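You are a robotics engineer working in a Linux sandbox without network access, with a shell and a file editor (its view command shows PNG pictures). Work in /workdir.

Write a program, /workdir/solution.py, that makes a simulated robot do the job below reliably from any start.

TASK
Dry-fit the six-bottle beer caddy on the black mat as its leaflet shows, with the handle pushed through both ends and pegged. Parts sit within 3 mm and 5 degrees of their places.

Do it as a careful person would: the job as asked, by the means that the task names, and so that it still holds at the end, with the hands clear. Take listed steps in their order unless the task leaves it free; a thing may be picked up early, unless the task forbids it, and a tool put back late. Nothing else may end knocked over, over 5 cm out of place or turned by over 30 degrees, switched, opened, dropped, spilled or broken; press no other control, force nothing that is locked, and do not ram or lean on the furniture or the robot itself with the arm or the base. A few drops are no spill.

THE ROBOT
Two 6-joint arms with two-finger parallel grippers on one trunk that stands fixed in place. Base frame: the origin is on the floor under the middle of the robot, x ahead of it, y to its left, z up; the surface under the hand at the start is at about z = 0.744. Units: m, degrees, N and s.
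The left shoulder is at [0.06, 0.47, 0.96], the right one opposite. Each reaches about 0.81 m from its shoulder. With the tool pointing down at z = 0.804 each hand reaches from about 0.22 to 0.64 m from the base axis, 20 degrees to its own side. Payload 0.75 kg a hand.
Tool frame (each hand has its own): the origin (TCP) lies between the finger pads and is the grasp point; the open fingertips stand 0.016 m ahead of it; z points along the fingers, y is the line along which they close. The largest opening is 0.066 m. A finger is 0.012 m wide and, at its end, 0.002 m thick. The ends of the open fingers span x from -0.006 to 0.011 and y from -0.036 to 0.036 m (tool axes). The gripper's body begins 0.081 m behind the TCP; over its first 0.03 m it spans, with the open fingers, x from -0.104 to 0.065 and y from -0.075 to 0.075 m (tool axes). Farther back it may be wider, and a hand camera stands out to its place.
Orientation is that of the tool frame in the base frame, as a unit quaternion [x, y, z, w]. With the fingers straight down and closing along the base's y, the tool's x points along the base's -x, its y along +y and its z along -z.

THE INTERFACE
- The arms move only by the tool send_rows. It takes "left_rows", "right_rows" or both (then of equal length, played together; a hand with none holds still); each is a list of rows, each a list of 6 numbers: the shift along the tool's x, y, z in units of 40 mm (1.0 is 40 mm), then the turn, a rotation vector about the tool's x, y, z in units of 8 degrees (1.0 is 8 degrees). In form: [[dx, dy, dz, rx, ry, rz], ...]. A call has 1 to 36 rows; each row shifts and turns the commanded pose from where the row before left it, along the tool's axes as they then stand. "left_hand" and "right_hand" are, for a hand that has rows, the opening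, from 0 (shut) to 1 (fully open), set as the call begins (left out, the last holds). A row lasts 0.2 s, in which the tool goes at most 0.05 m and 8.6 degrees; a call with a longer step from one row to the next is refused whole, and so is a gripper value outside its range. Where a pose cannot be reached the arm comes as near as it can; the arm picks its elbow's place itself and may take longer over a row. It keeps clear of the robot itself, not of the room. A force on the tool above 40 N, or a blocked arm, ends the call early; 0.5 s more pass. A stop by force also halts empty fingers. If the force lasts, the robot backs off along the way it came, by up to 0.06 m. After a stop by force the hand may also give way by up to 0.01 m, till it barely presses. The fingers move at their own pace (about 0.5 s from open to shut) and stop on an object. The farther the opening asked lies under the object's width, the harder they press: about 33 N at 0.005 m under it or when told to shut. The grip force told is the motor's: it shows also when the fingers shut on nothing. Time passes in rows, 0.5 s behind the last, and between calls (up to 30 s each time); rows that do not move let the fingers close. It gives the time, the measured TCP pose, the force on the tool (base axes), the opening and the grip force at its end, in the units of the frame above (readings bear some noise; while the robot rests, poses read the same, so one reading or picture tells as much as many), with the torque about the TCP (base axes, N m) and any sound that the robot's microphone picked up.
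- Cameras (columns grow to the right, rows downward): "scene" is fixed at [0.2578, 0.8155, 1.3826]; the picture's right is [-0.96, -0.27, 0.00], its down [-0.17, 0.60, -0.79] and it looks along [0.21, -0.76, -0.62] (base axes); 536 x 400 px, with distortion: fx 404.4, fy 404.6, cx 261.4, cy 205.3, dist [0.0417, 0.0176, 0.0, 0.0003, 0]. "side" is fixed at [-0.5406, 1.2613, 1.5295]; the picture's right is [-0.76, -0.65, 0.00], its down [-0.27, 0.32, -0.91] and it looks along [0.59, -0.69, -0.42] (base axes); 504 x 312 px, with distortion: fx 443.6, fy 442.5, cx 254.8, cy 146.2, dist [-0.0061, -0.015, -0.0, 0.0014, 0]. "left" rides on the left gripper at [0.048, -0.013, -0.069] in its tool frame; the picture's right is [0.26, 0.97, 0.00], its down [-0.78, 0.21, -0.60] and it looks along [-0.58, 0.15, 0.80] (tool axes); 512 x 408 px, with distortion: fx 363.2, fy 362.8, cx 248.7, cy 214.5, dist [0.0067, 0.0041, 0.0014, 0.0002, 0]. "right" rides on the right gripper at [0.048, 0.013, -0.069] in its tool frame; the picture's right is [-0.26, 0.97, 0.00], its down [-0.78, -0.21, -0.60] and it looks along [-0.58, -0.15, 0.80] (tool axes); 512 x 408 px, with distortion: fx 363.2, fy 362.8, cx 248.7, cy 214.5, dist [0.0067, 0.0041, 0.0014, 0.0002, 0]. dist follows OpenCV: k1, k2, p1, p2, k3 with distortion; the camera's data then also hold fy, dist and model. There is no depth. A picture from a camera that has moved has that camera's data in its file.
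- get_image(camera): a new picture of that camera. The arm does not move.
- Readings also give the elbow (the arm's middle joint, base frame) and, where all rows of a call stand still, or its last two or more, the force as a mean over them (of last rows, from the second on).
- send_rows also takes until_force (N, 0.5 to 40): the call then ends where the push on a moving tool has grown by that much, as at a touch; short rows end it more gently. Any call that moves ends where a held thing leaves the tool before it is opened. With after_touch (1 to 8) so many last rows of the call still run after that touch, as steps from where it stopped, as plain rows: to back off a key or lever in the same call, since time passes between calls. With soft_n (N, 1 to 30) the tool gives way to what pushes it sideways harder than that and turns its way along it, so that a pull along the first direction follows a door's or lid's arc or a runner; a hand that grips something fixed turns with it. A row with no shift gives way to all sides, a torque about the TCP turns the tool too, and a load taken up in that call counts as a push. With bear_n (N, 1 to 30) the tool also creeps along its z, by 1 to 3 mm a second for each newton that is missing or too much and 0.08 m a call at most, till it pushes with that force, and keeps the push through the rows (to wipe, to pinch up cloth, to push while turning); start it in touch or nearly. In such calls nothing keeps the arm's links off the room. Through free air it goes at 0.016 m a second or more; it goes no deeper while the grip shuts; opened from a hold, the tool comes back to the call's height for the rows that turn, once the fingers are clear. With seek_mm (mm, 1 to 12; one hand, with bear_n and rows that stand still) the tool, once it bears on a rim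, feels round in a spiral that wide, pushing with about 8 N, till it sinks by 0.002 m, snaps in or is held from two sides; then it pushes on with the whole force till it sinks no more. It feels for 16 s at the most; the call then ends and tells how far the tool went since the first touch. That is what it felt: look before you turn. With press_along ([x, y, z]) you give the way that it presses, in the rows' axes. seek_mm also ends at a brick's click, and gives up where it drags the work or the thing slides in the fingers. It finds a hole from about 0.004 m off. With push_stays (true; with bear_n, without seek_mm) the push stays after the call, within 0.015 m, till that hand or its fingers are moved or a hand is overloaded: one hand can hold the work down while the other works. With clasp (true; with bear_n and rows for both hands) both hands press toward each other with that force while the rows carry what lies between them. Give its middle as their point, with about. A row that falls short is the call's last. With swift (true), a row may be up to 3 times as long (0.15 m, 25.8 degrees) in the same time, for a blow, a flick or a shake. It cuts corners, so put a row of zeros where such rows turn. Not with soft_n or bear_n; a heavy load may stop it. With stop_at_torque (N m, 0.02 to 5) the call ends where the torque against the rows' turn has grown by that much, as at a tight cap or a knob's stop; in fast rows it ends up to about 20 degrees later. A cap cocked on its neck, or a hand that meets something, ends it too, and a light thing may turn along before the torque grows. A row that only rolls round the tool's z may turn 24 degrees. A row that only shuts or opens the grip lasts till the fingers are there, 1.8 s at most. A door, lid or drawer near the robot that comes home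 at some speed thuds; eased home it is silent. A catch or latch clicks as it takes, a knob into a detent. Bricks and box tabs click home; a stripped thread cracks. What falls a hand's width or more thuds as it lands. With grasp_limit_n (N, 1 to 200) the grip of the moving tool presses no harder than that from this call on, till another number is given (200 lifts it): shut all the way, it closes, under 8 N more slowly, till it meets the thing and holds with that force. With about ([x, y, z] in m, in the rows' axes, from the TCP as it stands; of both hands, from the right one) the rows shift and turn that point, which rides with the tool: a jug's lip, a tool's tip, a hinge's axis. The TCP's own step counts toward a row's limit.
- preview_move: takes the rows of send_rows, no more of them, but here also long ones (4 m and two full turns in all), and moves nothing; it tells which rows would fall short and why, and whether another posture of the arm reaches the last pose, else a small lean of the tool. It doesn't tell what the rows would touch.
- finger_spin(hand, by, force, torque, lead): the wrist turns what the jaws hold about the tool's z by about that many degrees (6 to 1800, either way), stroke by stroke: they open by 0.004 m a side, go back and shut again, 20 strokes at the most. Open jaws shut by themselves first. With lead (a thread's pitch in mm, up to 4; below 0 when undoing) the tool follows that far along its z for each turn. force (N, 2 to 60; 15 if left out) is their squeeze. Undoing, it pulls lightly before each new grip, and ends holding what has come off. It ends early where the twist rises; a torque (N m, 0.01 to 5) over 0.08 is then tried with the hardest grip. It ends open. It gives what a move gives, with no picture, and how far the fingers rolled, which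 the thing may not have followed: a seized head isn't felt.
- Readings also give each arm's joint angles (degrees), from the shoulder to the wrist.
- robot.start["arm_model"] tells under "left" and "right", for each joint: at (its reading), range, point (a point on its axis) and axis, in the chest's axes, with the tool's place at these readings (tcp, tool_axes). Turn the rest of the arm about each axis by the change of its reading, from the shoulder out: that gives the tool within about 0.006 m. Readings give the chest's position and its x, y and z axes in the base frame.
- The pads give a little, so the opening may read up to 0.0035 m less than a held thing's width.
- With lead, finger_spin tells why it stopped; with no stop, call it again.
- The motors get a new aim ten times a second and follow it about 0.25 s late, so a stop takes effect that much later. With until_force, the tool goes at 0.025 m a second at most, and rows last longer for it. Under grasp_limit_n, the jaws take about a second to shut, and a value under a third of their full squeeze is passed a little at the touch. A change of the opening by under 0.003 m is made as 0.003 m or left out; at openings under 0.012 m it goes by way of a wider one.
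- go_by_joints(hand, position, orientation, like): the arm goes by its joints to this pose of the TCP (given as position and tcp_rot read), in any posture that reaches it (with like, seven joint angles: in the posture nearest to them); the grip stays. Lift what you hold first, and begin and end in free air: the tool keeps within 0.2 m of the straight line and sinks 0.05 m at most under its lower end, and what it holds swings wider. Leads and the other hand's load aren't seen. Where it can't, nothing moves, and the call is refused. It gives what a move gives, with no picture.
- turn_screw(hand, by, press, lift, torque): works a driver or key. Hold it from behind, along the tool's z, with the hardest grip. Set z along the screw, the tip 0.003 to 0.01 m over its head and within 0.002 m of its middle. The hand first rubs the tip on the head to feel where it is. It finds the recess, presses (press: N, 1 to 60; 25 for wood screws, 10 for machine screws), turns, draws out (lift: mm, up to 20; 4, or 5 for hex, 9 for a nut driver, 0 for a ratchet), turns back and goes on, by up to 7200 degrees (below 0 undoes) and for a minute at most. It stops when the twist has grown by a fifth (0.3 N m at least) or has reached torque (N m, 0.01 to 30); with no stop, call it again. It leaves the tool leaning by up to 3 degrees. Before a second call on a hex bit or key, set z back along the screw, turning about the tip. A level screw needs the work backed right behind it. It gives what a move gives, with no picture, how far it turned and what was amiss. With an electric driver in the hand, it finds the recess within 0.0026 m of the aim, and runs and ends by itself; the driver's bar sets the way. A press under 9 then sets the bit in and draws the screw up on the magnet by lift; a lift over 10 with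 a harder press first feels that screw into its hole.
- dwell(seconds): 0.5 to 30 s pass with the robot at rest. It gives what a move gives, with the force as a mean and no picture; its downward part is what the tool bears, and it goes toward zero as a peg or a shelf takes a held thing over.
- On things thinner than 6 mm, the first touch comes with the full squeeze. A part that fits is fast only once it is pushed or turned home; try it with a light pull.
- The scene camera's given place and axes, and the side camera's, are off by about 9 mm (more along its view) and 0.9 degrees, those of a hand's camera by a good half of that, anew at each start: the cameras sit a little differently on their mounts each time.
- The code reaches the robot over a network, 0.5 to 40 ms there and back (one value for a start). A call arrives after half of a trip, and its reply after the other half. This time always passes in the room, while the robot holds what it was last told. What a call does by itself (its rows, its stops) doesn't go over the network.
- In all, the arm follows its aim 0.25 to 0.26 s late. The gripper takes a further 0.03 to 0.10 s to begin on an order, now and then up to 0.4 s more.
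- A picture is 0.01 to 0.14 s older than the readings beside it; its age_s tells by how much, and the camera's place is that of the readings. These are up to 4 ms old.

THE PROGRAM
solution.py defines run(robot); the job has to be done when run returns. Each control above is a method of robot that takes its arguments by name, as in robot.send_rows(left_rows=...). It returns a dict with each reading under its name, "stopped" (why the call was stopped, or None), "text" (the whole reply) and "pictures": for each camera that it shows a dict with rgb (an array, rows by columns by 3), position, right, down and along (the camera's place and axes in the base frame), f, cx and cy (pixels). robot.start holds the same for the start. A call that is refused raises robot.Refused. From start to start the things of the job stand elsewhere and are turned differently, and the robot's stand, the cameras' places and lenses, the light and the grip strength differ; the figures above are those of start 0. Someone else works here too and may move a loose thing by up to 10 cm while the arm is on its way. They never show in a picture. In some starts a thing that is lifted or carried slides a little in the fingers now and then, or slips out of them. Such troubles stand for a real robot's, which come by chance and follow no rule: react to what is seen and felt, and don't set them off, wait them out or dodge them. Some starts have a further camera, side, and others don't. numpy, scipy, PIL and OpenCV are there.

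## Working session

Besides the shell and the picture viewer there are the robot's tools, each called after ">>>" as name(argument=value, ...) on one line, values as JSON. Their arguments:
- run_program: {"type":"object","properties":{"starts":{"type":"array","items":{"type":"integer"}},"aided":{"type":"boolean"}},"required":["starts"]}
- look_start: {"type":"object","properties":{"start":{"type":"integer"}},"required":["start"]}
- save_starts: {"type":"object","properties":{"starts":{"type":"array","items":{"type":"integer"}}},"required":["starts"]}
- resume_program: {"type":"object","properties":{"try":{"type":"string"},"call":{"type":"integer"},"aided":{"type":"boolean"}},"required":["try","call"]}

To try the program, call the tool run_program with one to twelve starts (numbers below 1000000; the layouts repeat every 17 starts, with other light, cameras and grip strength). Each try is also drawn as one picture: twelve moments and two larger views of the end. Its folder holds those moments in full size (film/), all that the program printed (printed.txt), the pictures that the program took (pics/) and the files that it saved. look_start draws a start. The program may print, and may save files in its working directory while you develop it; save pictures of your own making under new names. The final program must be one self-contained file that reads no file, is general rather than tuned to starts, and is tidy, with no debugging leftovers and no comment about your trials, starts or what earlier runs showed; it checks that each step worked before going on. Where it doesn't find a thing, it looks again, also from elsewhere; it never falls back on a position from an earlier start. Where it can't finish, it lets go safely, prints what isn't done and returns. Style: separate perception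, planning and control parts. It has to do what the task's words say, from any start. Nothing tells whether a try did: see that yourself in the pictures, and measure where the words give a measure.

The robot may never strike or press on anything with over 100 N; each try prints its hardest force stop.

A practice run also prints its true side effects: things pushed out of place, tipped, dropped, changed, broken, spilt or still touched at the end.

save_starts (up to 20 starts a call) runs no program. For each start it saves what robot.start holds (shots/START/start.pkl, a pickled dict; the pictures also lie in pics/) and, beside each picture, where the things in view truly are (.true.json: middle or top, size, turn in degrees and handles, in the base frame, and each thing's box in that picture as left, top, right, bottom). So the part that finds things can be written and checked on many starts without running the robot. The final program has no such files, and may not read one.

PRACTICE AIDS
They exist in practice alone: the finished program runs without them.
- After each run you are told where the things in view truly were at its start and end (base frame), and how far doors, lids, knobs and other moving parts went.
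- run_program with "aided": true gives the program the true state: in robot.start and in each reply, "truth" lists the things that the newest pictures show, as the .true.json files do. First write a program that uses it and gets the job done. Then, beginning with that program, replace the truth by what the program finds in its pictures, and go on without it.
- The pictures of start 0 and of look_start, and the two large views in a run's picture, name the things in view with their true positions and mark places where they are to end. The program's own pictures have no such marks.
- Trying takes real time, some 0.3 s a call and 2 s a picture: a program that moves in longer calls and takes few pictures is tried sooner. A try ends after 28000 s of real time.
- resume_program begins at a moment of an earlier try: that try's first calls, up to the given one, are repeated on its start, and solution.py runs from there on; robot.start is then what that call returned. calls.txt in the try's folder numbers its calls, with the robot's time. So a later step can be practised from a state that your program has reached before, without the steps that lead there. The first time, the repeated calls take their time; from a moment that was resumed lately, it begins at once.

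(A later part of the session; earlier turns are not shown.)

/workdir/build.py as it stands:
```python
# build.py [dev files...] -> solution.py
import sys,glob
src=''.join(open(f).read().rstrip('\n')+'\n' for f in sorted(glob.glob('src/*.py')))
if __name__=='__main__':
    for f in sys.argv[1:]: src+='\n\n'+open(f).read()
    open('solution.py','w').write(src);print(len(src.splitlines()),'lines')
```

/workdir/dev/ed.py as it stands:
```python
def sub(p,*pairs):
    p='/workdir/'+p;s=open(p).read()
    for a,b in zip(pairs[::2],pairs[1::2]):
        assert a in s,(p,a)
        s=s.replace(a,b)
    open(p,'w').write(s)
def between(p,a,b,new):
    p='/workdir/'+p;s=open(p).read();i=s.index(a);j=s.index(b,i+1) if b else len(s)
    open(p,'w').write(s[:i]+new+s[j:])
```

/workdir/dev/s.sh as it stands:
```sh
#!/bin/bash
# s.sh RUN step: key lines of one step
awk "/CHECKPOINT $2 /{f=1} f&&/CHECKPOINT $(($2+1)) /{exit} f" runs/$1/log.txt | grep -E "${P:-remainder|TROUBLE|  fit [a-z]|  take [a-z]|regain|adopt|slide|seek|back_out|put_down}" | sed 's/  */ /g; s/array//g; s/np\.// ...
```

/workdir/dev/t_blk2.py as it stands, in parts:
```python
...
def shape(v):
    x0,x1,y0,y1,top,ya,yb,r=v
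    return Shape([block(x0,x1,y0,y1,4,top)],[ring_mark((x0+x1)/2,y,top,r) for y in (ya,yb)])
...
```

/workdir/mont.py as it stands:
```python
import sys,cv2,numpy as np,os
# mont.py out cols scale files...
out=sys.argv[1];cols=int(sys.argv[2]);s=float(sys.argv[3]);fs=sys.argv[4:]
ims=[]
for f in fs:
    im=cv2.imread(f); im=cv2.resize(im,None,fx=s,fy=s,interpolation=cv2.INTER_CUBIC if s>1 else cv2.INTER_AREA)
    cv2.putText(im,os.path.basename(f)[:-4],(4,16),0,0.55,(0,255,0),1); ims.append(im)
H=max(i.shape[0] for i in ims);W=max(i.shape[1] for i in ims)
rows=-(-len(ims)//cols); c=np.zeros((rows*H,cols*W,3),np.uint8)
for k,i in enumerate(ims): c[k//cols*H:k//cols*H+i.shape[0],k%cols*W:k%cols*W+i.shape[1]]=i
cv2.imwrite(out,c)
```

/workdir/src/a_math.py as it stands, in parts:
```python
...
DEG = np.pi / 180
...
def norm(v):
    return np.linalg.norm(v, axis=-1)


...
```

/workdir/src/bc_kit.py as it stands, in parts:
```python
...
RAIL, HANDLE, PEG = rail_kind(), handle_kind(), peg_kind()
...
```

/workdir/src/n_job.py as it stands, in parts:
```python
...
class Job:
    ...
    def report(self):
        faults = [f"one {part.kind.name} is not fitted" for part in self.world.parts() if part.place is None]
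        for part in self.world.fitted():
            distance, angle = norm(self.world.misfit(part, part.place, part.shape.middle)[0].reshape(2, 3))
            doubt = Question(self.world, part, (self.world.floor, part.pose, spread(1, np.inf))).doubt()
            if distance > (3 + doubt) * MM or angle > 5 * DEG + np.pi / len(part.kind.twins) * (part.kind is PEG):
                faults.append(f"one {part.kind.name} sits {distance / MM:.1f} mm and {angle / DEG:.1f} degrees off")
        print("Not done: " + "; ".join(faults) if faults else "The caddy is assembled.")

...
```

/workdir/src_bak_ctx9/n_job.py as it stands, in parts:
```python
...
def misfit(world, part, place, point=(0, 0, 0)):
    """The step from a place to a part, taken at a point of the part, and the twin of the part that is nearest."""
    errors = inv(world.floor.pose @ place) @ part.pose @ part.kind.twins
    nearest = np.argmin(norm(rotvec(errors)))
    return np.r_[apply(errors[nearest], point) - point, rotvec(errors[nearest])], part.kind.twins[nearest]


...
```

>>> run_program(starts=[241,242,243,245,246,247,248,249,250,251])

```text
start 241: the program ran to its end; ended at 1640 s after 882 calls; force stops 0; side effects: none; picture: runs/067_start241/film.png
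truly, at the start (base frame, m): caddy floor middle [0.545, 0.002, 0.751], turned -89.0 degrees; end panel middle [0.505, -0.332, 0.874], turned 0.0 degrees; pale slat middle [0.419, 0.395, 0.763], turned 0.0 degrees; red slat middle [0.421, 0.227, 0.763], turned 0.0 degrees; pale slat middle [0.419, 0.311, 0.763], turned 0.0 degrees; top rail middle [0.35, -0.002, 0.757], turned -90.0 degrees; short divider middle [0.505, -0.207, 0.781], turned 0.0 degrees; handle peg middle [0.658, 0.246, 0.766], turned 27.0 degrees; end panel middle [0.505, -0.395, 0.874], turned 0.0 degrees; pale slat middle [0.419, 0.353, 0.763], turned 0.0 degrees; red slat middle [0.419, 0.185, 0.763], turned 0.0 degrees; pale slat middle [0.419, 0.269, 0.763], turned 0.0 degrees; top rail middle [0.412, -0.002, 0.757], turned -90.0 degrees; short divider middle [0.505, -0.267, 0.781], turned 0.0 degrees; handle peg middle [0.657, 0.293, 0.766], turned -161.0 degrees; long divider middle [0.335, -0.292, 0.786], turned -90.0 degrees
truly, at the end (base frame, m): caddy floor middle [0.551, -0.002, 0.751], turned -94.0 degrees; end panel middle [0.544, -0.113, 0.872], turned -4.0 degrees; pale slat middle [0.475, 0.003, 0.837], turned 86.0 degrees; red slat middle [0.475, 0.003, 0.811], turned 86.0 degrees; pale slat middle [0.475, 0.003, 0.785], turned 86.0 degrees; top rail middle [0.466, 0.004, 0.855], turned -94.0 degrees; short divider middle [0.549, -0.038, 0.795], turned -3.0 degrees; handle peg middle [0.56, 0.126, 0.984], turned 16.0 degrees; end panel middle [0.558, 0.11, 0.872], turned 176.0 degrees; pale slat middle [0.627, -0.007, 0.837], turned 86.0 degrees; red slat middle [0.627, -0.007, 0.811], turned -94.0 degrees; pale slat middle [0.627, -0.007, 0.785], turned 86.0 degrees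; top rail middle [0.635, -0.007, 0.855], turned -94.0 degrees; short divider middle [0.554, 0.034, 0.795], turned -3.0 degrees; handle peg middle [0.542, -0.129, 0.984], turned -61.0 degrees; long divider middle [0.551, -0.002, 0.792], turned 86.0 degrees
Trouble: the handle is not where it was
Trouble: the handle cannot be fitted as it is now held
Trouble: no way was found to bring the handle into its place
Trouble: no way was found to bring the handle into its place
Trouble: the handle does not sit in its place
Not done: one peg sits 6.6 mm and 0.2 degrees off
calls 882 wait 762 total 1559

start 242: the program ran to its end; ended at 1430 s after 737 calls; force stops 0; side effects: none; picture: runs/067_start242/film.png
truly, at the start (base frame, m): caddy floor middle [0.552, -0.002, 0.751], turned -90.0 degrees; end panel middle [0.505, -0.332, 0.874], turned 0.0 degrees; pale slat middle [0.419, 0.395, 0.763], turned 0.0 degrees; red slat middle [0.419, 0.226, 0.763], turned 0.0 degrees; pale slat middle [0.419, 0.311, 0.763], turned 0.0 degrees; top rail middle [0.35, -0.002, 0.757], turned -90.0 degrees; short divider middle [0.505, -0.207, 0.781], turned 0.0 degrees; handle peg middle [0.567, 0.271, 0.772], turned -176.0 degrees; end panel middle [0.505, -0.396, 0.874], turned 0.0 degrees; pale slat middle [0.419, 0.353, 0.763], turned 0.0 degrees; red slat middle [0.419, 0.185, 0.763], turned 0.0 degrees; pale slat middle [0.419, 0.269, 0.763], turned 0.0 degrees; top rail middle [0.412, -0.002, 0.757], turned -90.0 degrees; short divider middle [0.505, -0.267, 0.781], turned 0.0 degrees; handle peg middle [0.59, 0.177, 0.77], turned 119.0 degrees; long divider middle [0.335, -0.293, 0.786], turned -90.0 degrees
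truly, at the end (base frame, m): caddy floor middle [0.552, -0.003, 0.751], turned -94.0 degrees; end panel middle [0.545, -0.115, 0.872], turned -4.0 degrees; pale slat middle [0.476, 0.002, 0.837], turned 86.0 degrees; red slat middle [0.476, 0.002, 0.811], turned 86.0 degrees; pale slat middle [0.476, 0.002, 0.785], turned -94.0 degrees; top rail middle [0.468, 0.002, 0.855], turned -94.0 degrees; short divider middle [0.55, -0.039, 0.795], turned -3.0 degrees; handle peg middle [0.544, -0.131, 0.984], turned -160.0 degrees; end panel middle [0.559, 0.109, 0.872], turned 176.0 degrees; pale slat middle [0.627, -0.007, 0.837], turned 86.0 degrees; red slat middle [0.628, -0.008, 0.811], turned 86.0 degrees; pale slat middle [0.628, -0.008, 0.785], turned -94.0 degrees; top rail middle [0.636, -0.008, 0.855], turned -94.0 degrees; short divider middle [0.555, 0.033, 0.795], turned 177.0 degrees; handle peg middle [0.56, 0.123, 0.984], turned 125.0 degrees; long divider middle [0.552, -0.002, 0.792], turned -94.0 degrees
The caddy is assembled.
calls 737 wait 665 total 1492

start 243: the program ran to its end; ended at 1565 s after 809 calls; force stops 0; side effects: none; picture: runs/067_start243/film.png
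truly, at the start (base frame, m): caddy floor middle [0.551, 0.001, 0.751], turned -87.0 degrees; end panel middle [0.505, -0.332, 0.874], turned 0.0 degrees; pale slat middle [0.644, 0.365, 0.753], turned -91.0 degrees; red slat middle [0.419, 0.226, 0.763], turned 0.0 degrees; pale slat middle [0.419, 0.311, 0.763], turned 0.0 degrees; top rail middle [0.35, -0.002, 0.757], turned -90.0 degrees; short divider middle [0.505, -0.207, 0.781], turned 0.0 degrees; handle peg middle [0.569, 0.306, 0.77], turned -54.0 degrees; end panel middle [0.505, -0.396, 0.874], turned 0.0 degrees; pale slat middle [0.419, 0.353, 0.763], turned 0.0 degrees; red slat middle [0.419, 0.185, 0.763], turned 0.0 degrees; pale slat middle [0.419, 0.269, 0.763], turned 0.0 degrees; top rail middle [0.412, -0.002, 0.757], turned -90.0 degrees; short divider middle [0.505, -0.267, 0.781], turned 0.0 degrees; handle peg middle [0.545, 0.386, 0.77], turned -37.0 degrees; long divider middle [0.335, -0.293, 0.786], turned -90.0 degrees
truly, at the end (base frame, m): caddy floor middle [0.551, -0.004, 0.751], turned -94.0 degrees; end panel middle [0.544, -0.116, 0.872], turned -4.0 degrees; pale slat middle [0.476, 0.002, 0.837], turned -94.0 degrees; red slat middle [0.475, 0.002, 0.811], turned 86.0 degrees; pale slat middle [0.475, 0.002, 0.785], turned 86.0 degrees; top rail middle [0.467, 0.002, 0.856], turned -94.0 degrees; short divider middle [0.549, -0.039, 0.795], turned -3.0 degrees; handle peg middle [0.544, -0.129, 0.984], turned 21.0 degrees; end panel middle [0.559, 0.109, 0.872], turned 176.0 degrees; pale slat middle [0.627, -0.008, 0.837], turned 86.0 degrees; red slat middle [0.627, -0.008, 0.811], turned 86.0 degrees; pale slat middle [0.627, -0.009, 0.785], turned 86.0 degrees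; top rail middle [0.636, -0.009, 0.856], turned -94.0 degrees; short divider middle [0.554, 0.033, 0.795], turned 176.0 degrees; handle peg middle [0.559, 0.124, 0.985], turned -132.0 degrees; long divider middle [0.552, -0.003, 0.792], turned 86.0 degrees
Trouble: the pale slat cannot be fitted as it is now held
Trouble: the goal is not free
The caddy is assembled.
calls 809 wait 734 total 1585

start 245: the program ran to its end; ended at 1314 s after 651 calls; force stops 0; side effects: none; picture: runs/067_start245/film.png
truly, at the start (base frame, m): caddy floor middle [0.552, -0.002, 0.751], turned -90.0 degrees; end panel middle [0.505, -0.332, 0.874], turned 0.0 degrees; pale slat middle [0.419, 0.395, 0.763], turned 0.0 degrees; red slat middle [0.419, 0.227, 0.763], turned 0.0 degrees; pale slat middle [0.419, 0.311, 0.763], turned 0.0 degrees; top rail middle [0.35, -0.002, 0.757], turned -90.0 degrees; short divider middle [0.505, -0.207, 0.781], turned 0.0 degrees; handle peg middle [0.588, 0.361, 0.77], turned -61.0 degrees; end panel middle [0.505, -0.395, 0.874], turned 0.0 degrees; pale slat middle [0.419, 0.353, 0.763], turned 0.0 degrees; red slat middle [0.419, 0.185, 0.763], turned 0.0 degrees; pale slat middle [0.419, 0.269, 0.763], turned 0.0 degrees; top rail middle [0.412, -0.002, 0.757], turned -90.0 degrees; short divider middle [0.505, -0.267, 0.781], turned 0.0 degrees; handle peg middle [0.635, 0.263, 0.766], turned -172.0 degrees; long divider middle [0.335, -0.292, 0.786], turned -90.0 degrees
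truly, at the end (base frame, m): caddy floor middle [0.553, -0.005, 0.751], turned -93.0 degrees; end panel middle [0.546, -0.117, 0.872], turned -3.0 degrees; pale slat middle [0.476, 0.0, 0.837], turned 87.0 degrees; red slat middle [0.476, 0.0, 0.811], turned 87.0 degrees; pale slat middle [0.477, 0.0, 0.785], turned 87.0 degrees; top rail middle [0.468, 0.0, 0.856], turned -93.0 degrees; short divider middle [0.55, -0.04, 0.795], turned -3.0 degrees; handle peg middle [0.546, -0.132, 0.984], turned -109.0 degrees; end panel middle [0.558, 0.108, 0.872], turned 177.0 degrees; pale slat middle [0.628, -0.008, 0.837], turned -93.0 degrees; red slat middle [0.628, -0.008, 0.811], turned 87.0 degrees; pale slat middle [0.628, -0.008, 0.785], turned -93.0 degrees; top rail middle [0.637, -0.009, 0.856], turned -93.0 degrees; short divider middle [0.555, 0.031, 0.795], turned 177.0 degrees; handle peg middle [0.559, 0.122, 0.985], turned 114.0 degrees; long divider middle [0.553, -0.004, 0.792], turned -93.0 degrees
The caddy is assembled.
calls 651 wait 589 total 1335

start 246: the program ran to its end; ended at 1344 s after 721 calls; force stops 0; side effects: none; picture: runs/067_start246/film.png
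truly, at the start (base frame, m): caddy floor middle [0.552, -0.002, 0.751], turned -90.0 degrees; end panel middle [0.505, -0.332, 0.874], turned 0.0 degrees; pale slat middle [0.419, 0.395, 0.763], turned 0.0 degrees; red slat middle [0.419, 0.226, 0.763], turned 0.0 degrees; pale slat middle [0.419, 0.311, 0.763], turned 0.0 degrees; top rail middle [0.35, -0.002, 0.757], turned -90.0 degrees; short divider middle [0.505, -0.207, 0.781], turned 0.0 degrees; handle peg middle [0.465, 0.165, 0.765], turned -91.0 degrees; end panel middle [0.505, -0.396, 0.874], turned 0.0 degrees; pale slat middle [0.419, 0.353, 0.763], turned 0.0 degrees; red slat middle [0.419, 0.185, 0.763], turned 0.0 degrees; pale slat middle [0.419, 0.269, 0.763], turned 0.0 degrees; top rail middle [0.41, -0.004, 0.757], turned -91.0 degrees; short divider middle [0.505, -0.267, 0.781], turned 0.0 degrees; handle peg middle [0.594, 0.372, 0.77], turned 114.0 degrees; long divider middle [0.335, -0.293, 0.786], turned -90.0 degrees
truly, at the end (base frame, m): caddy floor middle [0.552, -0.003, 0.751], turned -94.0 degrees; end panel middle [0.543, -0.115, 0.872], turned -4.0 degrees; pale slat middle [0.476, 0.003, 0.837], turned -94.0 degrees; red slat middle [0.628, -0.008, 0.811], turned 86.0 degrees; pale slat middle [0.476, 0.003, 0.785], turned 86.0 degrees; top rail middle [0.467, 0.003, 0.855], turned -94.0 degrees; short divider middle [0.549, -0.039, 0.795], turned -4.0 degrees; handle peg middle [0.542, -0.129, 0.984], turned 77.0 degrees; end panel middle [0.56, 0.109, 0.872], turned 176.0 degrees; pale slat middle [0.627, -0.008, 0.837], turned -94.0 degrees; red slat middle [0.476, 0.003, 0.811], turned -94.0 degrees; pale slat middle [0.627, -0.009, 0.785], turned 86.0 degrees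; top rail middle [0.636, -0.009, 0.855], turned -94.0 degrees; short divider middle [0.554, 0.033, 0.795], turned -4.0 degrees; handle peg middle [0.56, 0.124, 0.984], turned 90.0 degrees; long divider middle [0.552, -0.002, 0.792], turned 86.0 degrees
Trouble: the pale slat slipped out of the left hand
The caddy is assembled.
calls 721 wait 629 total 1276

start 247: the program ran to its end; ended at 1284 s after 700 calls; force stops 0; side effects: none; picture: runs/067_start247/film.png
truly, at the start (base frame, m): caddy floor middle [0.552, -0.002, 0.751], turned -90.0 degrees; end panel middle [0.505, -0.332, 0.874], turned 0.0 degrees; pale slat middle [0.419, 0.395, 0.763], turned 0.0 degrees; red slat middle [0.419, 0.226, 0.763], turned 0.0 degrees; pale slat middle [0.419, 0.311, 0.763], turned 0.0 degrees; top rail middle [0.35, -0.002, 0.757], turned -90.0 degrees; short divider middle [0.505, -0.207, 0.781], turned 0.0 degrees; handle peg middle [0.584, 0.298, 0.772], turned 129.0 degrees; end panel middle [0.505, -0.396, 0.874], turned 0.0 degrees; pale slat middle [0.419, 0.353, 0.763], turned 0.0 degrees; red slat middle [0.481, 0.159, 0.754], turned 180.0 degrees; pale slat middle [0.419, 0.269, 0.763], turned 0.0 degrees; top rail middle [0.412, -0.002, 0.757], turned -90.0 degrees; short divider middle [0.505, -0.267, 0.781], turned 0.0 degrees; handle peg middle [0.265, 0.201, 0.766], turned -52.0 degrees; long divider middle [0.335, -0.293, 0.786], turned -90.0 degrees
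truly, at the end (base frame, m): caddy floor middle [0.552, -0.004, 0.751], turned -94.0 degrees; end panel middle [0.545, -0.117, 0.872], turned -4.0 degrees; pale slat middle [0.476, 0.001, 0.837], turned -94.0 degrees; red slat middle [0.476, 0.001, 0.811], turned -94.0 degrees; pale slat middle [0.476, 0.0, 0.785], turned 86.0 degrees; top rail middle [0.468, 0.001, 0.856], turned -93.0 degrees; short divider middle [0.55, -0.04, 0.795], turned -4.0 degrees; handle peg middle [0.561, 0.123, 0.984], turned 140.0 degrees; end panel middle [0.559, 0.108, 0.872], turned -4.0 degrees; pale slat middle [0.627, -0.008, 0.837], turned 86.0 degrees; red slat middle [0.628, -0.009, 0.811], turned -93.0 degrees; pale slat middle [0.628, -0.009, 0.785], turned 86.0 degrees; top rail middle [0.636, -0.01, 0.856], turned -94.0 degrees; short divider middle [0.554, 0.032, 0.795], turned -4.0 degrees; handle peg middle [0.544, -0.13, 0.985], turned -71.0 degrees; long divider middle [0.552, -0.003, 0.792], turned 86.0 degrees
The caddy is assembled.
calls 700 wait 654 total 1326

start 248: the program ran to its end; ended at 1449 s after 742 calls; force stops 0; side effects: none; picture: runs/067_start248/film.png
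truly, at the start (base frame, m): caddy floor middle [0.552, -0.002, 0.751], turned -90.0 degrees; end panel middle [0.505, -0.332, 0.874], turned 0.0 degrees; pale slat middle [0.419, 0.395, 0.763], turned 0.0 degrees; red slat middle [0.419, 0.226, 0.763], turned 0.0 degrees; pale slat middle [0.419, 0.311, 0.763], turned 0.0 degrees; top rail middle [0.347, -0.002, 0.757], turned -90.0 degrees; short divider middle [0.505, -0.207, 0.781], turned 0.0 degrees; handle peg middle [0.522, 0.423, 0.766], turned 19.0 degrees; end panel middle [0.505, -0.396, 0.874], turned 0.0 degrees; pale slat middle [0.419, 0.353, 0.763], turned 0.0 degrees; red slat middle [0.419, 0.185, 0.763], turned 0.0 degrees; pale slat middle [0.419, 0.269, 0.763], turned 0.0 degrees; top rail middle [0.406, 0.002, 0.757], turned -85.0 degrees; short divider middle [0.505, -0.267, 0.781], turned 0.0 degrees; handle peg middle [0.639, 0.206, 0.766], turned -126.0 degrees; long divider middle [0.335, -0.293, 0.786], turned -90.0 degrees
truly, at the end (base frame, m): caddy floor middle [0.552, -0.003, 0.751], turned -94.0 degrees; end panel middle [0.544, -0.115, 0.872], turned -4.0 degrees; pale slat middle [0.476, 0.002, 0.837], turned -94.0 degrees; red slat middle [0.476, 0.002, 0.811], turned 86.0 degrees; pale slat middle [0.475, 0.002, 0.785], turned 86.0 degrees; top rail middle [0.468, 0.003, 0.855], turned -94.0 degrees; short divider middle [0.55, -0.039, 0.795], turned -5.0 degrees; handle peg middle [0.56, 0.124, 0.984], turned -34.0 degrees; end panel middle [0.559, 0.108, 0.872], turned 176.0 degrees; pale slat middle [0.627, -0.008, 0.837], turned 86.0 degrees; red slat middle [0.627, -0.008, 0.811], turned 86.0 degrees; pale slat middle [0.627, -0.008, 0.785], turned 86.0 degrees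; top rail middle [0.636, -0.009, 0.855], turned -94.0 degrees; short divider middle [0.554, 0.033, 0.795], turned -4.0 degrees; handle peg middle [0.544, -0.13, 0.984], turned 143.0 degrees; long divider middle [0.552, -0.003, 0.792], turned -94.0 degrees
Trouble: the red slat cannot be fitted as it is now held
Trouble: the handle is not where it was
Trouble: the handle has shifted
The caddy is assembled.
calls 742 wait 673 total 1515

start 249: the program ran to its end; ended at 1391 s after 707 calls; force stops 0; side effects: none; picture: runs/067_start249/film.png
truly, at the start (base frame, m): caddy floor middle [0.552, -0.102, 0.751], turned -90.0 degrees; end panel middle [0.505, -0.432, 0.874], turned 0.0 degrees; pale slat middle [0.419, 0.295, 0.763], turned 0.0 degrees; red slat middle [0.419, 0.127, 0.763], turned 0.0 degrees; pale slat middle [0.419, 0.211, 0.763], turned 0.0 degrees; top rail middle [0.35, -0.102, 0.757], turned -90.0 degrees; short divider middle [0.505, -0.307, 0.781], turned 0.0 degrees; handle peg middle [0.6, 0.2, 0.77], turned -99.0 degrees; end panel middle [0.505, -0.495, 0.874], turned 0.0 degrees; pale slat middle [0.419, 0.253, 0.763], turned 0.0 degrees; red slat middle [0.419, 0.085, 0.763], turned 0.0 degrees; pale slat middle [0.419, 0.169, 0.763], turned 0.0 degrees; top rail middle [0.409, -0.102, 0.757], turned -93.0 degrees; short divider middle [0.505, -0.367, 0.781], turned 0.0 degrees; handle peg middle [0.477, 0.065, 0.765], turned -130.0 degrees; long divider middle [0.335, -0.392, 0.786], turned -90.0 degrees
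truly, at the end (base frame, m): caddy floor middle [0.553, -0.103, 0.751], turned -94.0 degrees; end panel middle [0.546, -0.215, 0.872], turned -4.0 degrees; pale slat middle [0.477, -0.097, 0.837], turned -94.0 degrees; red slat middle [0.629, -0.107, 0.811], turned 86.0 degrees; pale slat middle [0.477, -0.098, 0.785], turned 86.0 degrees; top rail middle [0.469, -0.097, 0.855], turned -94.0 degrees; short divider middle [0.551, -0.139, 0.795], turned -4.0 degrees; handle peg middle [0.561, 0.023, 0.984], turned -60.0 degrees; end panel middle [0.56, 0.009, 0.872], turned 176.0 degrees; pale slat middle [0.629, -0.107, 0.837], turned 86.0 degrees; red slat middle [0.477, -0.097, 0.811], turned -94.0 degrees; pale slat middle [0.629, -0.108, 0.785], turned 86.0 degrees; top rail middle [0.637, -0.108, 0.855], turned -94.0 degrees; short divider middle [0.555, -0.067, 0.795], turned -4.0 degrees; handle peg middle [0.546, -0.231, 0.984], turned 61.0 degrees; long divider middle [0.553, -0.102, 0.792], turned 86.0 degrees
Trouble: the pale slat slipped out of the left hand
The caddy is assembled.
calls 707 wait 654 total 1382

start 250: the program ran to its end; ended at 1374 s after 716 calls; force stops 0; side effects: none; picture: runs/067_start250/film.png
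truly, at the start (base frame, m): caddy floor middle [0.546, -0.005, 0.751], turned -93.0 degrees; end panel middle [0.505, -0.332, 0.874], turned 0.0 degrees; pale slat middle [0.419, 0.395, 0.763], turned 0.0 degrees; red slat middle [0.419, 0.226, 0.763], turned 0.0 degrees; pale slat middle [0.381, 0.438, 0.753], turned 171.0 degrees; top rail middle [0.35, -0.002, 0.757], turned -90.0 degrees; short divider middle [0.505, -0.207, 0.781], turned 0.0 degrees; handle peg middle [0.544, 0.305, 0.77], turned 56.0 degrees; end panel middle [0.505, -0.396, 0.874], turned 0.0 degrees; pale slat middle [0.419, 0.353, 0.763], turned 0.0 degrees; red slat middle [0.419, 0.185, 0.763], turned 0.0 degrees; pale slat middle [0.419, 0.269, 0.763], turned 0.0 degrees; top rail middle [0.403, 0.003, 0.757], turned -90.0 degrees; short divider middle [0.505, -0.267, 0.781], turned 0.0 degrees; handle peg middle [0.661, 0.193, 0.766], turned 89.0 degrees; long divider middle [0.335, -0.293, 0.786], turned -90.0 degrees
truly, at the end (base frame, m): caddy floor middle [0.552, -0.003, 0.751], turned -94.0 degrees; end panel middle [0.545, -0.114, 0.872], turned -4.0 degrees; pale slat middle [0.476, 0.003, 0.837], turned 86.0 degrees; red slat middle [0.476, 0.003, 0.811], turned 86.0 degrees; pale slat middle [0.476, 0.003, 0.785], turned -94.0 degrees; top rail middle [0.468, 0.003, 0.855], turned -94.0 degrees; short divider middle [0.55, -0.038, 0.795], turned -4.0 degrees; handle peg middle [0.544, -0.13, 0.984], turned -10.0 degrees; end panel middle [0.559, 0.109, 0.872], turned 176.0 degrees; pale slat middle [0.628, -0.007, 0.837], turned 86.0 degrees; red slat middle [0.628, -0.007, 0.811], turned 86.0 degrees; pale slat middle [0.628, -0.007, 0.785], turned 86.0 degrees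; top rail middle [0.636, -0.008, 0.855], turned -94.0 degrees; short divider middle [0.555, 0.034, 0.795], turned -4.0 degrees; handle peg middle [0.56, 0.123, 0.984], turned 127.0 degrees; long divider middle [0.552, -0.002, 0.792], turned 86.0 degrees
The caddy is assembled.
calls 716 wait 639 total 1439

start 251: the program ran to its end; ended at 1562 s after 817 calls; force stops 0; side effects: none; picture: runs/067_start251/film.png
truly, at the start (base frame, m): caddy floor middle [0.547, -0.004, 0.751], turned -94.0 degrees; end panel middle [0.505, -0.332, 0.874], turned 0.0 degrees; pale slat middle [0.539, 0.438, 0.748], turned -17.0 degrees; red slat middle [0.417, 0.227, 0.763], turned 0.0 degrees; pale slat middle [0.419, 0.311, 0.763], turned 0.0 degrees; top rail middle [0.35, -0.002, 0.757], turned -90.0 degrees; short divider middle [0.505, -0.207, 0.781], turned 0.0 degrees; handle peg middle [0.58, 0.33, 0.77], turned -52.0 degrees; end panel middle [0.505, -0.396, 0.874], turned 0.0 degrees; pale slat middle [0.419, 0.353, 0.763], turned 0.0 degrees; red slat middle [0.419, 0.185, 0.763], turned 0.0 degrees; pale slat middle [0.419, 0.269, 0.763], turned 0.0 degrees; top rail middle [0.402, 0.003, 0.757], turned -88.0 degrees; short divider middle [0.505, -0.267, 0.781], turned 0.0 degrees; handle peg middle [0.59, 0.212, 0.772], turned -90.0 degrees; long divider middle [0.335, -0.293, 0.786], turned -90.0 degrees
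truly, at the end (base frame, m): caddy floor middle [0.551, -0.003, 0.751], turned -93.0 degrees; end panel middle [0.544, -0.115, 0.872], turned -3.0 degrees; pale slat middle [0.475, 0.002, 0.837], turned -94.0 degrees; red slat middle [0.475, 0.002, 0.811], turned 87.0 degrees; pale slat middle [0.627, -0.007, 0.785], turned 87.0 degrees; top rail middle [0.467, 0.002, 0.855], turned -93.0 degrees; short divider middle [0.55, -0.039, 0.795], turned -3.0 degrees; handle peg middle [0.543, -0.131, 0.984], turned 94.0 degrees; end panel middle [0.558, 0.109, 0.872], turned 177.0 degrees; pale slat middle [0.475, 0.001, 0.785], turned 87.0 degrees; red slat middle [0.627, -0.007, 0.811], turned 87.0 degrees; pale slat middle [0.627, -0.007, 0.837], turned -94.0 degrees; top rail middle [0.635, -0.008, 0.855], turned -94.0 degrees; short divider middle [0.554, 0.033, 0.795], turned -3.0 degrees; handle peg middle [0.558, 0.123, 0.984], turned -92.0 degrees; long divider middle [0.551, -0.003, 0.792], turned 87.0 degrees
Trouble: the pale slat slipped out of the left hand
Trouble: no way was found to bring the pale slat into its place
Trouble: the pale slat slipped out of the left hand
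Trouble: no way was found to bring the pale slat into its place
Trouble: the handle slipped out of the right hand
Trouble: the peg cannot be fitted as it is now held
The caddy is assembled.
calls 817 wait 701 total 1532
```

```bash
cd /workdir; P="remainder|TROUBLE|  fit [a-z]|  take [a-z]|adopt|regain|CHECK" W=130 dev/s.sh 067_start241 17 | tail -22;  P="look ->|TROUBLE|  fit [a-z]|  take [a-z]|adopt|regain|CHECK|inspect" W=400 dev/s.sh 067_start241 18 | sed -E 's/(floor|end_p|long_|short_|red_|pale_|top_)[a-z_]*[0-9] [0-9]+\/[-0-9.!]+ ?//g' | cut -c1-150 | tail -32; grep -n "^SLIDING" src/*.py
```

```text
 823 1486 CHECKPOINT 17 peg 823
 823 1486 adopt -> ('handle0', True_, ([ 1.8, 0.3, -0. , 2. , -0.2, 0.1]))
 839 1504 regain -> ('end_panel1', False)
 850 1523 remainder -> 7.3 of 5.0 astray 2.6 off [ 2.5 -0.7 7.3 0.2 0.1 0.2]
 868 1545 remainder -> -0.4 of 5.0 astray 0.6 off [-0.1 0.5 -0.4 0.2 0.3 0. ]
 871 1548 remainder -> 0.7 of 3.0 astray 1.5 off [ 0.7 1.4 0.8 -0. 0.3 -0.2]
 873 1550 remainder -> 0.7 of 4.0 astray 1.1 off [ 0.2 1.1 0.7 0.1 -0.1 0.2]
 876 1553 adopt -> ('peg1', True_, ([-1.5, -1. , -0.1, -1. , -0.1, 0. ]))
 876 1553 CHECKPOINT 18 centre 876
 879 1556 look -> left handle0 409/0.52 peg0 72/0.51 peg1 210/0.53
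 880 1557 look -> right handle0 204/0.88 peg1 221/0.52
 880 1557 inspect -> CHECK handle off 1.0 doubt [0.2 0.3 0.2 0.6 0.1 0.1] pegs [float64(6.3), float64(-1.4)]
src/bc_kit.py:90:SLIDING = (HANDLE, PEG)  # the parts that can still shift lengthwise when they are fitted
```

```bash
cd /workdir; R=runs/067_start241; P="look ->|adopt|regain" W=400 dev/s.sh 067_start241 17 | grep "peg0" | sed -E 's/(floor|end_p|long_|short_|red_|pale_|top_)[a-z_]*[0-9] [0-9]+\/[-0-9.!]+ ?//g' | cut -c1-110 | tail -8; P="adopt" dev/s.sh 067_start241 16 | tail -2; python3 mont.py v/a.png 2 0.8 $R/ov/0879_left.jpg $R/ov/0880_right.jpg
```

```text
 777 1341 adopt -> ('handle0', True_, ([-1.9, -0.1, 0.1, 0.2, -0. , 0.1]))
 823 1486 adopt -> ('peg0', True_, ([ 2.8, 1.3, 0.7, -0.4, 0.1, -0. ]))
```

View /workdir/v/a.png

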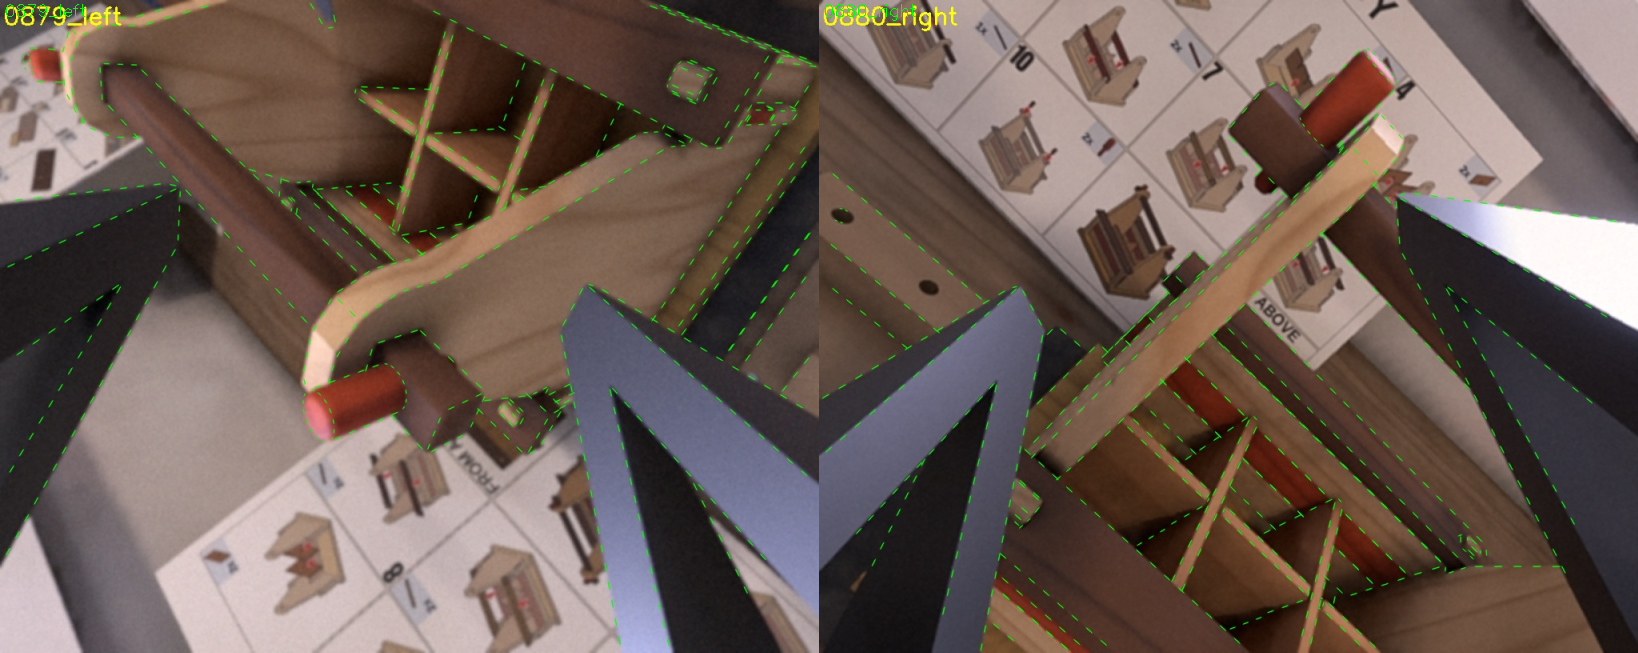

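```bash
cd /workdir; python3 - <<'E'
exec(open('dev/ed.py').read())
sub('src/n_job.py','''            distance, angle = norm(self.world.misfit(part, part.place, part.shape.middle)[0].reshape(2, 3))
''','''            step, _ = self.world.misfit(part, part.place, part.shape.middle)
            if part.kind is PEG:  # lengthwise it goes with the handle, and its turn in the bore does not matter
                step[[0, 5]] = 0
            distance, angle = norm(step.reshape(2, 3))
''','''angle > 5 * DEG + np.pi / len(part.kind.twins) * (part.kind is PEG):''','''angle > 5 * DEG:''')
E
grep -n "^PEG\|^HANDLE" -A3 src/bc_kit.py | cut -c1-170; python3 build.py; cp -r src/* src_bak_ctx20/; cat src/a_math.py | head -40; awk 'length>132{print FILENAME": "FNR": "length}' src/*.py | tr '\n' ' '
```

```text
3540 lines
from contextlib import contextmanager, suppress
from copy import copy
from functools import cached_property

import cv2
import numpy as np
from scipy.spatial import cKDTree
from scipy.spatial.transform import Rotation

MM = 0.001
DEG = np.pi / 180
HANDS = ("left", "right")
EX, EY, EZ = np.eye(3)


# ---------------------------------------------------------------- rigid motions

def rot(vector):
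    return cv2.Rodrigues(np.asarray(vector, float))[0]


def rotvec(matrix):
    return Rotation.from_matrix(matrix[..., :3, :3]).as_rotvec()


def spin(axis, angles):
    """Turns about one of the three axes."""
    i, j = (axis + 1) % 3, (axis + 2) % 3
    out = np.zeros(np.shape(angles) + (3, 3))
    out[..., axis, axis] = 1
    out[..., i, i] = out[..., j, j] = np.cos(angles)
    out[..., j, i] = np.sin(angles)
    out[..., i, j] = -out[..., j, i]
    return out


def rx(angles):
    return spin(0, angles)


src/bc_kit.py: 31: 140 src/bc_kit.py: 62: 133 src/bc_kit.py: 111: 144 src/bc_kit.py: 112: 133 src/e_track.py: 302: 138 src/f_find.py: 41: 133 src/f_find.py: 47: 133 src/f_find.py: 85: 147 src/f_find.py: 92: 134 src/h_fit.py: 14: 134 src/h_fit.py: 163: 135 src/h_fit.py: 177: 133 src/h_fit.py: 201: 133 src/h_fit.py: 208: 138 src/i_grip.py: 170: 136 src/i_grip.py: 218: 134 src/i_grip.py: 221: 133 src/j_look.py: 96: 144 src/j_look.py: 104: 134 src/j_look.py: 124: 144 src/k_drive.py: 108: 139 src/m_work.py: 95: 135 src/m_work.py: 228: 133 
```

```bash
cd /workdir; ls; wc -l src/*.py solution.py; cat build.py
```

```text
build.py
dev
grid.py
mont.py
pics
runs
shots
sol_dev_028.py
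sol_dev_033.py
sol_dev_035.py
sol_dev_037.py
sol_dev_040.py
solution.py
src
src_bak_ctx10
src_bak_ctx11
src_bak_ctx12
src_bak_ctx13
src_bak_ctx14
src_bak_ctx15
src_bak_ctx16
src_bak_ctx17
src_bak_ctx19
src_bak_ctx20
src_bak_ctx6
src_bak_ctx7
src_bak_ctx8
src_bak_ctx9
start0
up.py
v
   124 src/a_math.py
   236 src/b_shape.py
   119 src/bb_robot.py
   133 src/bc_kit.py
   198 src/c_view.py
   364 src/d_belief.py
   327 src/e_track.py
   204 src/f_find.py
   157 src/g_space.py
   281 src/h_fit.py
   314 src/i_grip.py
   133 src/j_look.py
   182 src/k_drive.py
   172 src/l_crew.py
   407 src/m_work.py
   189 src/n_job.py
  3540 solution.py
  7080 total
# build.py [dev files...] -> solution.py
import sys,glob
src=''.join(open(f).read().rstrip('\n')+'\n' for f in sorted(glob.glob('src/*.py')))
if __name__=='__main__':
    for f in sys.argv[1:]: src+='\n\n'+open(f).read()
    open('solution.py','w').write(src);print(len(src.splitlines()),'lines')
```

```bash
cd /workdir; cat src/n_job.py
```

```text
# ---------------------------------------------------------------- control: the whole job

def first_look(robot):
    """Finds the bench; if the first pictures do not show it, from higher up."""
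    start = robot.start
    for _ in range(4):
        support, world, sightings = first_sight(start)
        if support > 0.42:
            return world, sightings
        rows = [[0, 0, -0.4, 0, 0, 0.5]] * 2 + [[0] * 6]
        start = robot.send_rows(left_rows=rows, right_rows=rows)
        start["pictures"] = {name: robot.get_image(camera=name)["pictures"][name] for name in robot.start["pictures"]}
    raise Trouble("the kit was not found")


class Job:
    """Follows the leaflet, and mends what goes wrong on the way."""

    TRIES = 14
    ASKEW = 3.7 * DEG  # the turn of the floor on the mat that brings the far slots within reach

    def __init__(self, robot):
        self.world, self.sightings = first_look(robot)
        self.crew = Crew(robot, self.world)

    def persist(self, step, *arguments):
        upset = False
        for _ in range(self.TRIES):
            try:
                if upset:
                    self.recover()
                return step(*arguments)
            except Exception as trouble:  # whatever has gone wrong, the hands must not be left holding something
                print("Trouble:", trouble)
                upset = not isinstance(trouble, NoWay)
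        raise Trouble("too many tries have failed")

    def recover(self):
        """Opens the fingers that hold nothing, and looks at the caddy and at what is held."""
        for hand, drive in self.crew.drives.items():
            if drive.shut and not self.world.held(hand):
                drive.grip(hand.opening + SPARE)
        self.world.floor.disturb(spread((1, 1, 0), (0, 0, 0.5)))
        for hand in self.world.hands.values():
            part = self.world.held(hand)
            if part:
                part.disturb(Handling.SLIDE * 3, hand.pose @ frame(place=PAD))
                self.crew.look(hand.name, part)
        for hand in self.world.idle():
            question = Question(self.world, self.world.floor, (self.world.mat, self.world.floor.pose, spread(2, 0.7)))
            if question.doubt() > 2:
                self.crew.ask(hand, question)

    def take_stock(self, parts):
        sightings, self.sightings = self.sightings, []
        Search(self.crew, sightings).run(parts)

    def survey(self):
        for sighting in self.sightings:
            if sighting.name in HANDS:
                sighting.review()
        self.take_stock(self.world.parts())

    def set_floor(self):
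        world = self.world
        side = 1 if world.bench.pose[1, 3] > 0.04 else -1
        for _ in range(4):
            self.take_stock([world.floor])
            if world.floor.lost:
                raise Trouble("the floor was not found")
            target = world.mat.pose @ shift(x=-MM) @ frame(rz(side * self.ASKEW)) @ ON_MAT
            if world.floor.pose[:3, 0] @ target[:3, 0] < 0:
                world.floor.relabel(FLOOR.twins[1])
            ends = np.outer([1, -1], [0.125, 0, 0])
            misses = norm((apply(world.floor.pose, ends) - apply(target, ends))[:, :2])
            if misses.max() < 1.8 * MM:
                return
            for hand, miss in zip(("right", "left"), misses):
                if miss > 1.5 * MM:
                    Handling(self.crew, world.floor).drag(world.hands[hand], target)

    def begun(self, kind, place):
        """The part that is in a place already, or in a hand."""
        return next((part for part in self.world.parts(kind) if isinstance(part.parent, Hand) or part.place is place), None)

    def choose(self, kind, failed):
        """The part to take next: first one that is in the way, and rather not one that has others on it or has failed."""
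        def cost(part):
            others = Boxes.join([TABLE, *[each.boxes for each in self.world.loose() if each is not part and not each.lost]])
            buried = part.shape.boxes.at(moved(part.pose, 25 * MM * EZ)).clearance(others, 0) < 0
            in_the_way = part.boxes.clearance(CADDY.at(self.world.floor.pose), 0) < 0
            return not in_the_way, failed.count(part) + 1.5 * buried

        parts = [part for part in self.world.loose(kind) if not part.lost]
        if not parts:
            raise Trouble(f"no {kind.name} was found")
        return min(parts, key=cost)

    def fill(self, kind, fittings, place, failed):
        world = self.world
        if kind is PEG:
            self.fill(HANDLE, handle_fittings, *HANDLE.places, [])
        if not self.begun(kind, place):
            self.take_stock([part for part in world.loose() if not (part.lost and part.sought and part.kind is not kind)])
            for part in world.loose(kind):
                world.adopt(part, place)
        part = self.begun(kind, place) or self.choose(kind, failed)
        if part.place is None:
            for hand in world.hands.values():
                if world.held(hand) not in (None, part):
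                    self.crew.rest(hand)
            handling = Handling(self.crew, part)
            try:
                handling.run(fittings, place)
            except Trouble as trouble:
                if isinstance(trouble, NoWay) or (handling.held and kind not in BOARDS):
                    failed.append(part)
                    part.trust[:] = 0
                    if failed.count(part) % 3 == 0 and handling.held:
                        handling.put_down()
                raise
        Search(self.crew).check(part)
        if not world.adopt(part, place):
            raise Trouble(f"the {kind.name} does not sit in its place")

    def inspect(self, handle):
        """Looks at the caddy from both ends, and tells how far the handle lies from the middle."""
        Handling(self.crew, handle).jostle()
        for hand in self.world.idle():
            ends = handle.pose @ frame(place=np.outer([1, -1], MORTISE * MM * EX))
            end = min(ends, key=lambda each: norm(each[:3, 3] - hand.linkage.shoulder))
            self.crew.ask(hand, Question(self.world, handle, (self.world.floor, end, spread((0.3, 1, 1), np.inf))))
        return abs(self.world.misfit(handle, *HANDLE.places)[0][0])

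    def centre(self):
        """The pegs leave the handle some play; it is set in the middle of that."""
        handle = self.world.parts(HANDLE)[0]
        for again in (True, True, False):
            if handle.place is None:
                Handling(self.crew, handle).run(handle_fittings, *HANDLE.places)
            if self.inspect(handle) < 1.3 * MM or not again:
                return
            handle.attach(self.world.bench)
            handle.place = None

    def let_go(self):
        for hand in self.world.hands.values():
            if self.world.held(hand):
                Handling(self.crew, self.world.held(hand)).put_down()
        for hand in self.world.hands.values():
            self.crew.rest(hand)

    def steps(self):
        return [(self.survey,), (self.set_floor,),
                *[(self.fill, kind, fittings, kind.places[k], []) for kind, fittings, numbers in STEPS for k in numbers],
                (self.centre,)]

    def report(self):
        faults = [f"one {part.kind.name} is not fitted" for part in self.world.parts() if part.place is None]
        for part in self.world.fitted():
            step, _ = self.world.misfit(part, part.place, part.shape.middle)
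            if part.kind is PEG:  # lengthwise it goes with the handle, and its turn in the bore does not matter
                step[[0, 5]] = 0
            distance, angle = norm(step.reshape(2, 3))
            doubt = Question(self.world, part, (self.world.floor, part.pose, spread(1, np.inf))).doubt()
            if distance > (3 + doubt) * MM or angle > 5 * DEG:
                faults.append(f"one {part.kind.name} sits {distance / MM:.1f} mm and {angle / DEG:.1f} degrees off")
        print("Not done: " + "; ".join(faults) if faults else "The caddy is assembled.")

    def run(self):
        try:
            for step in self.steps():
                self.persist(*step)
        except Trouble as trouble:
            print("Giving up:", trouble)
        with suppress(Trouble):
            self.persist(self.let_go)
        self.report()


def run(robot):
    try:
        job = Job(robot)
    except Trouble as trouble:
        print("Nothing is done:", trouble)
    else:
        job.run()
```

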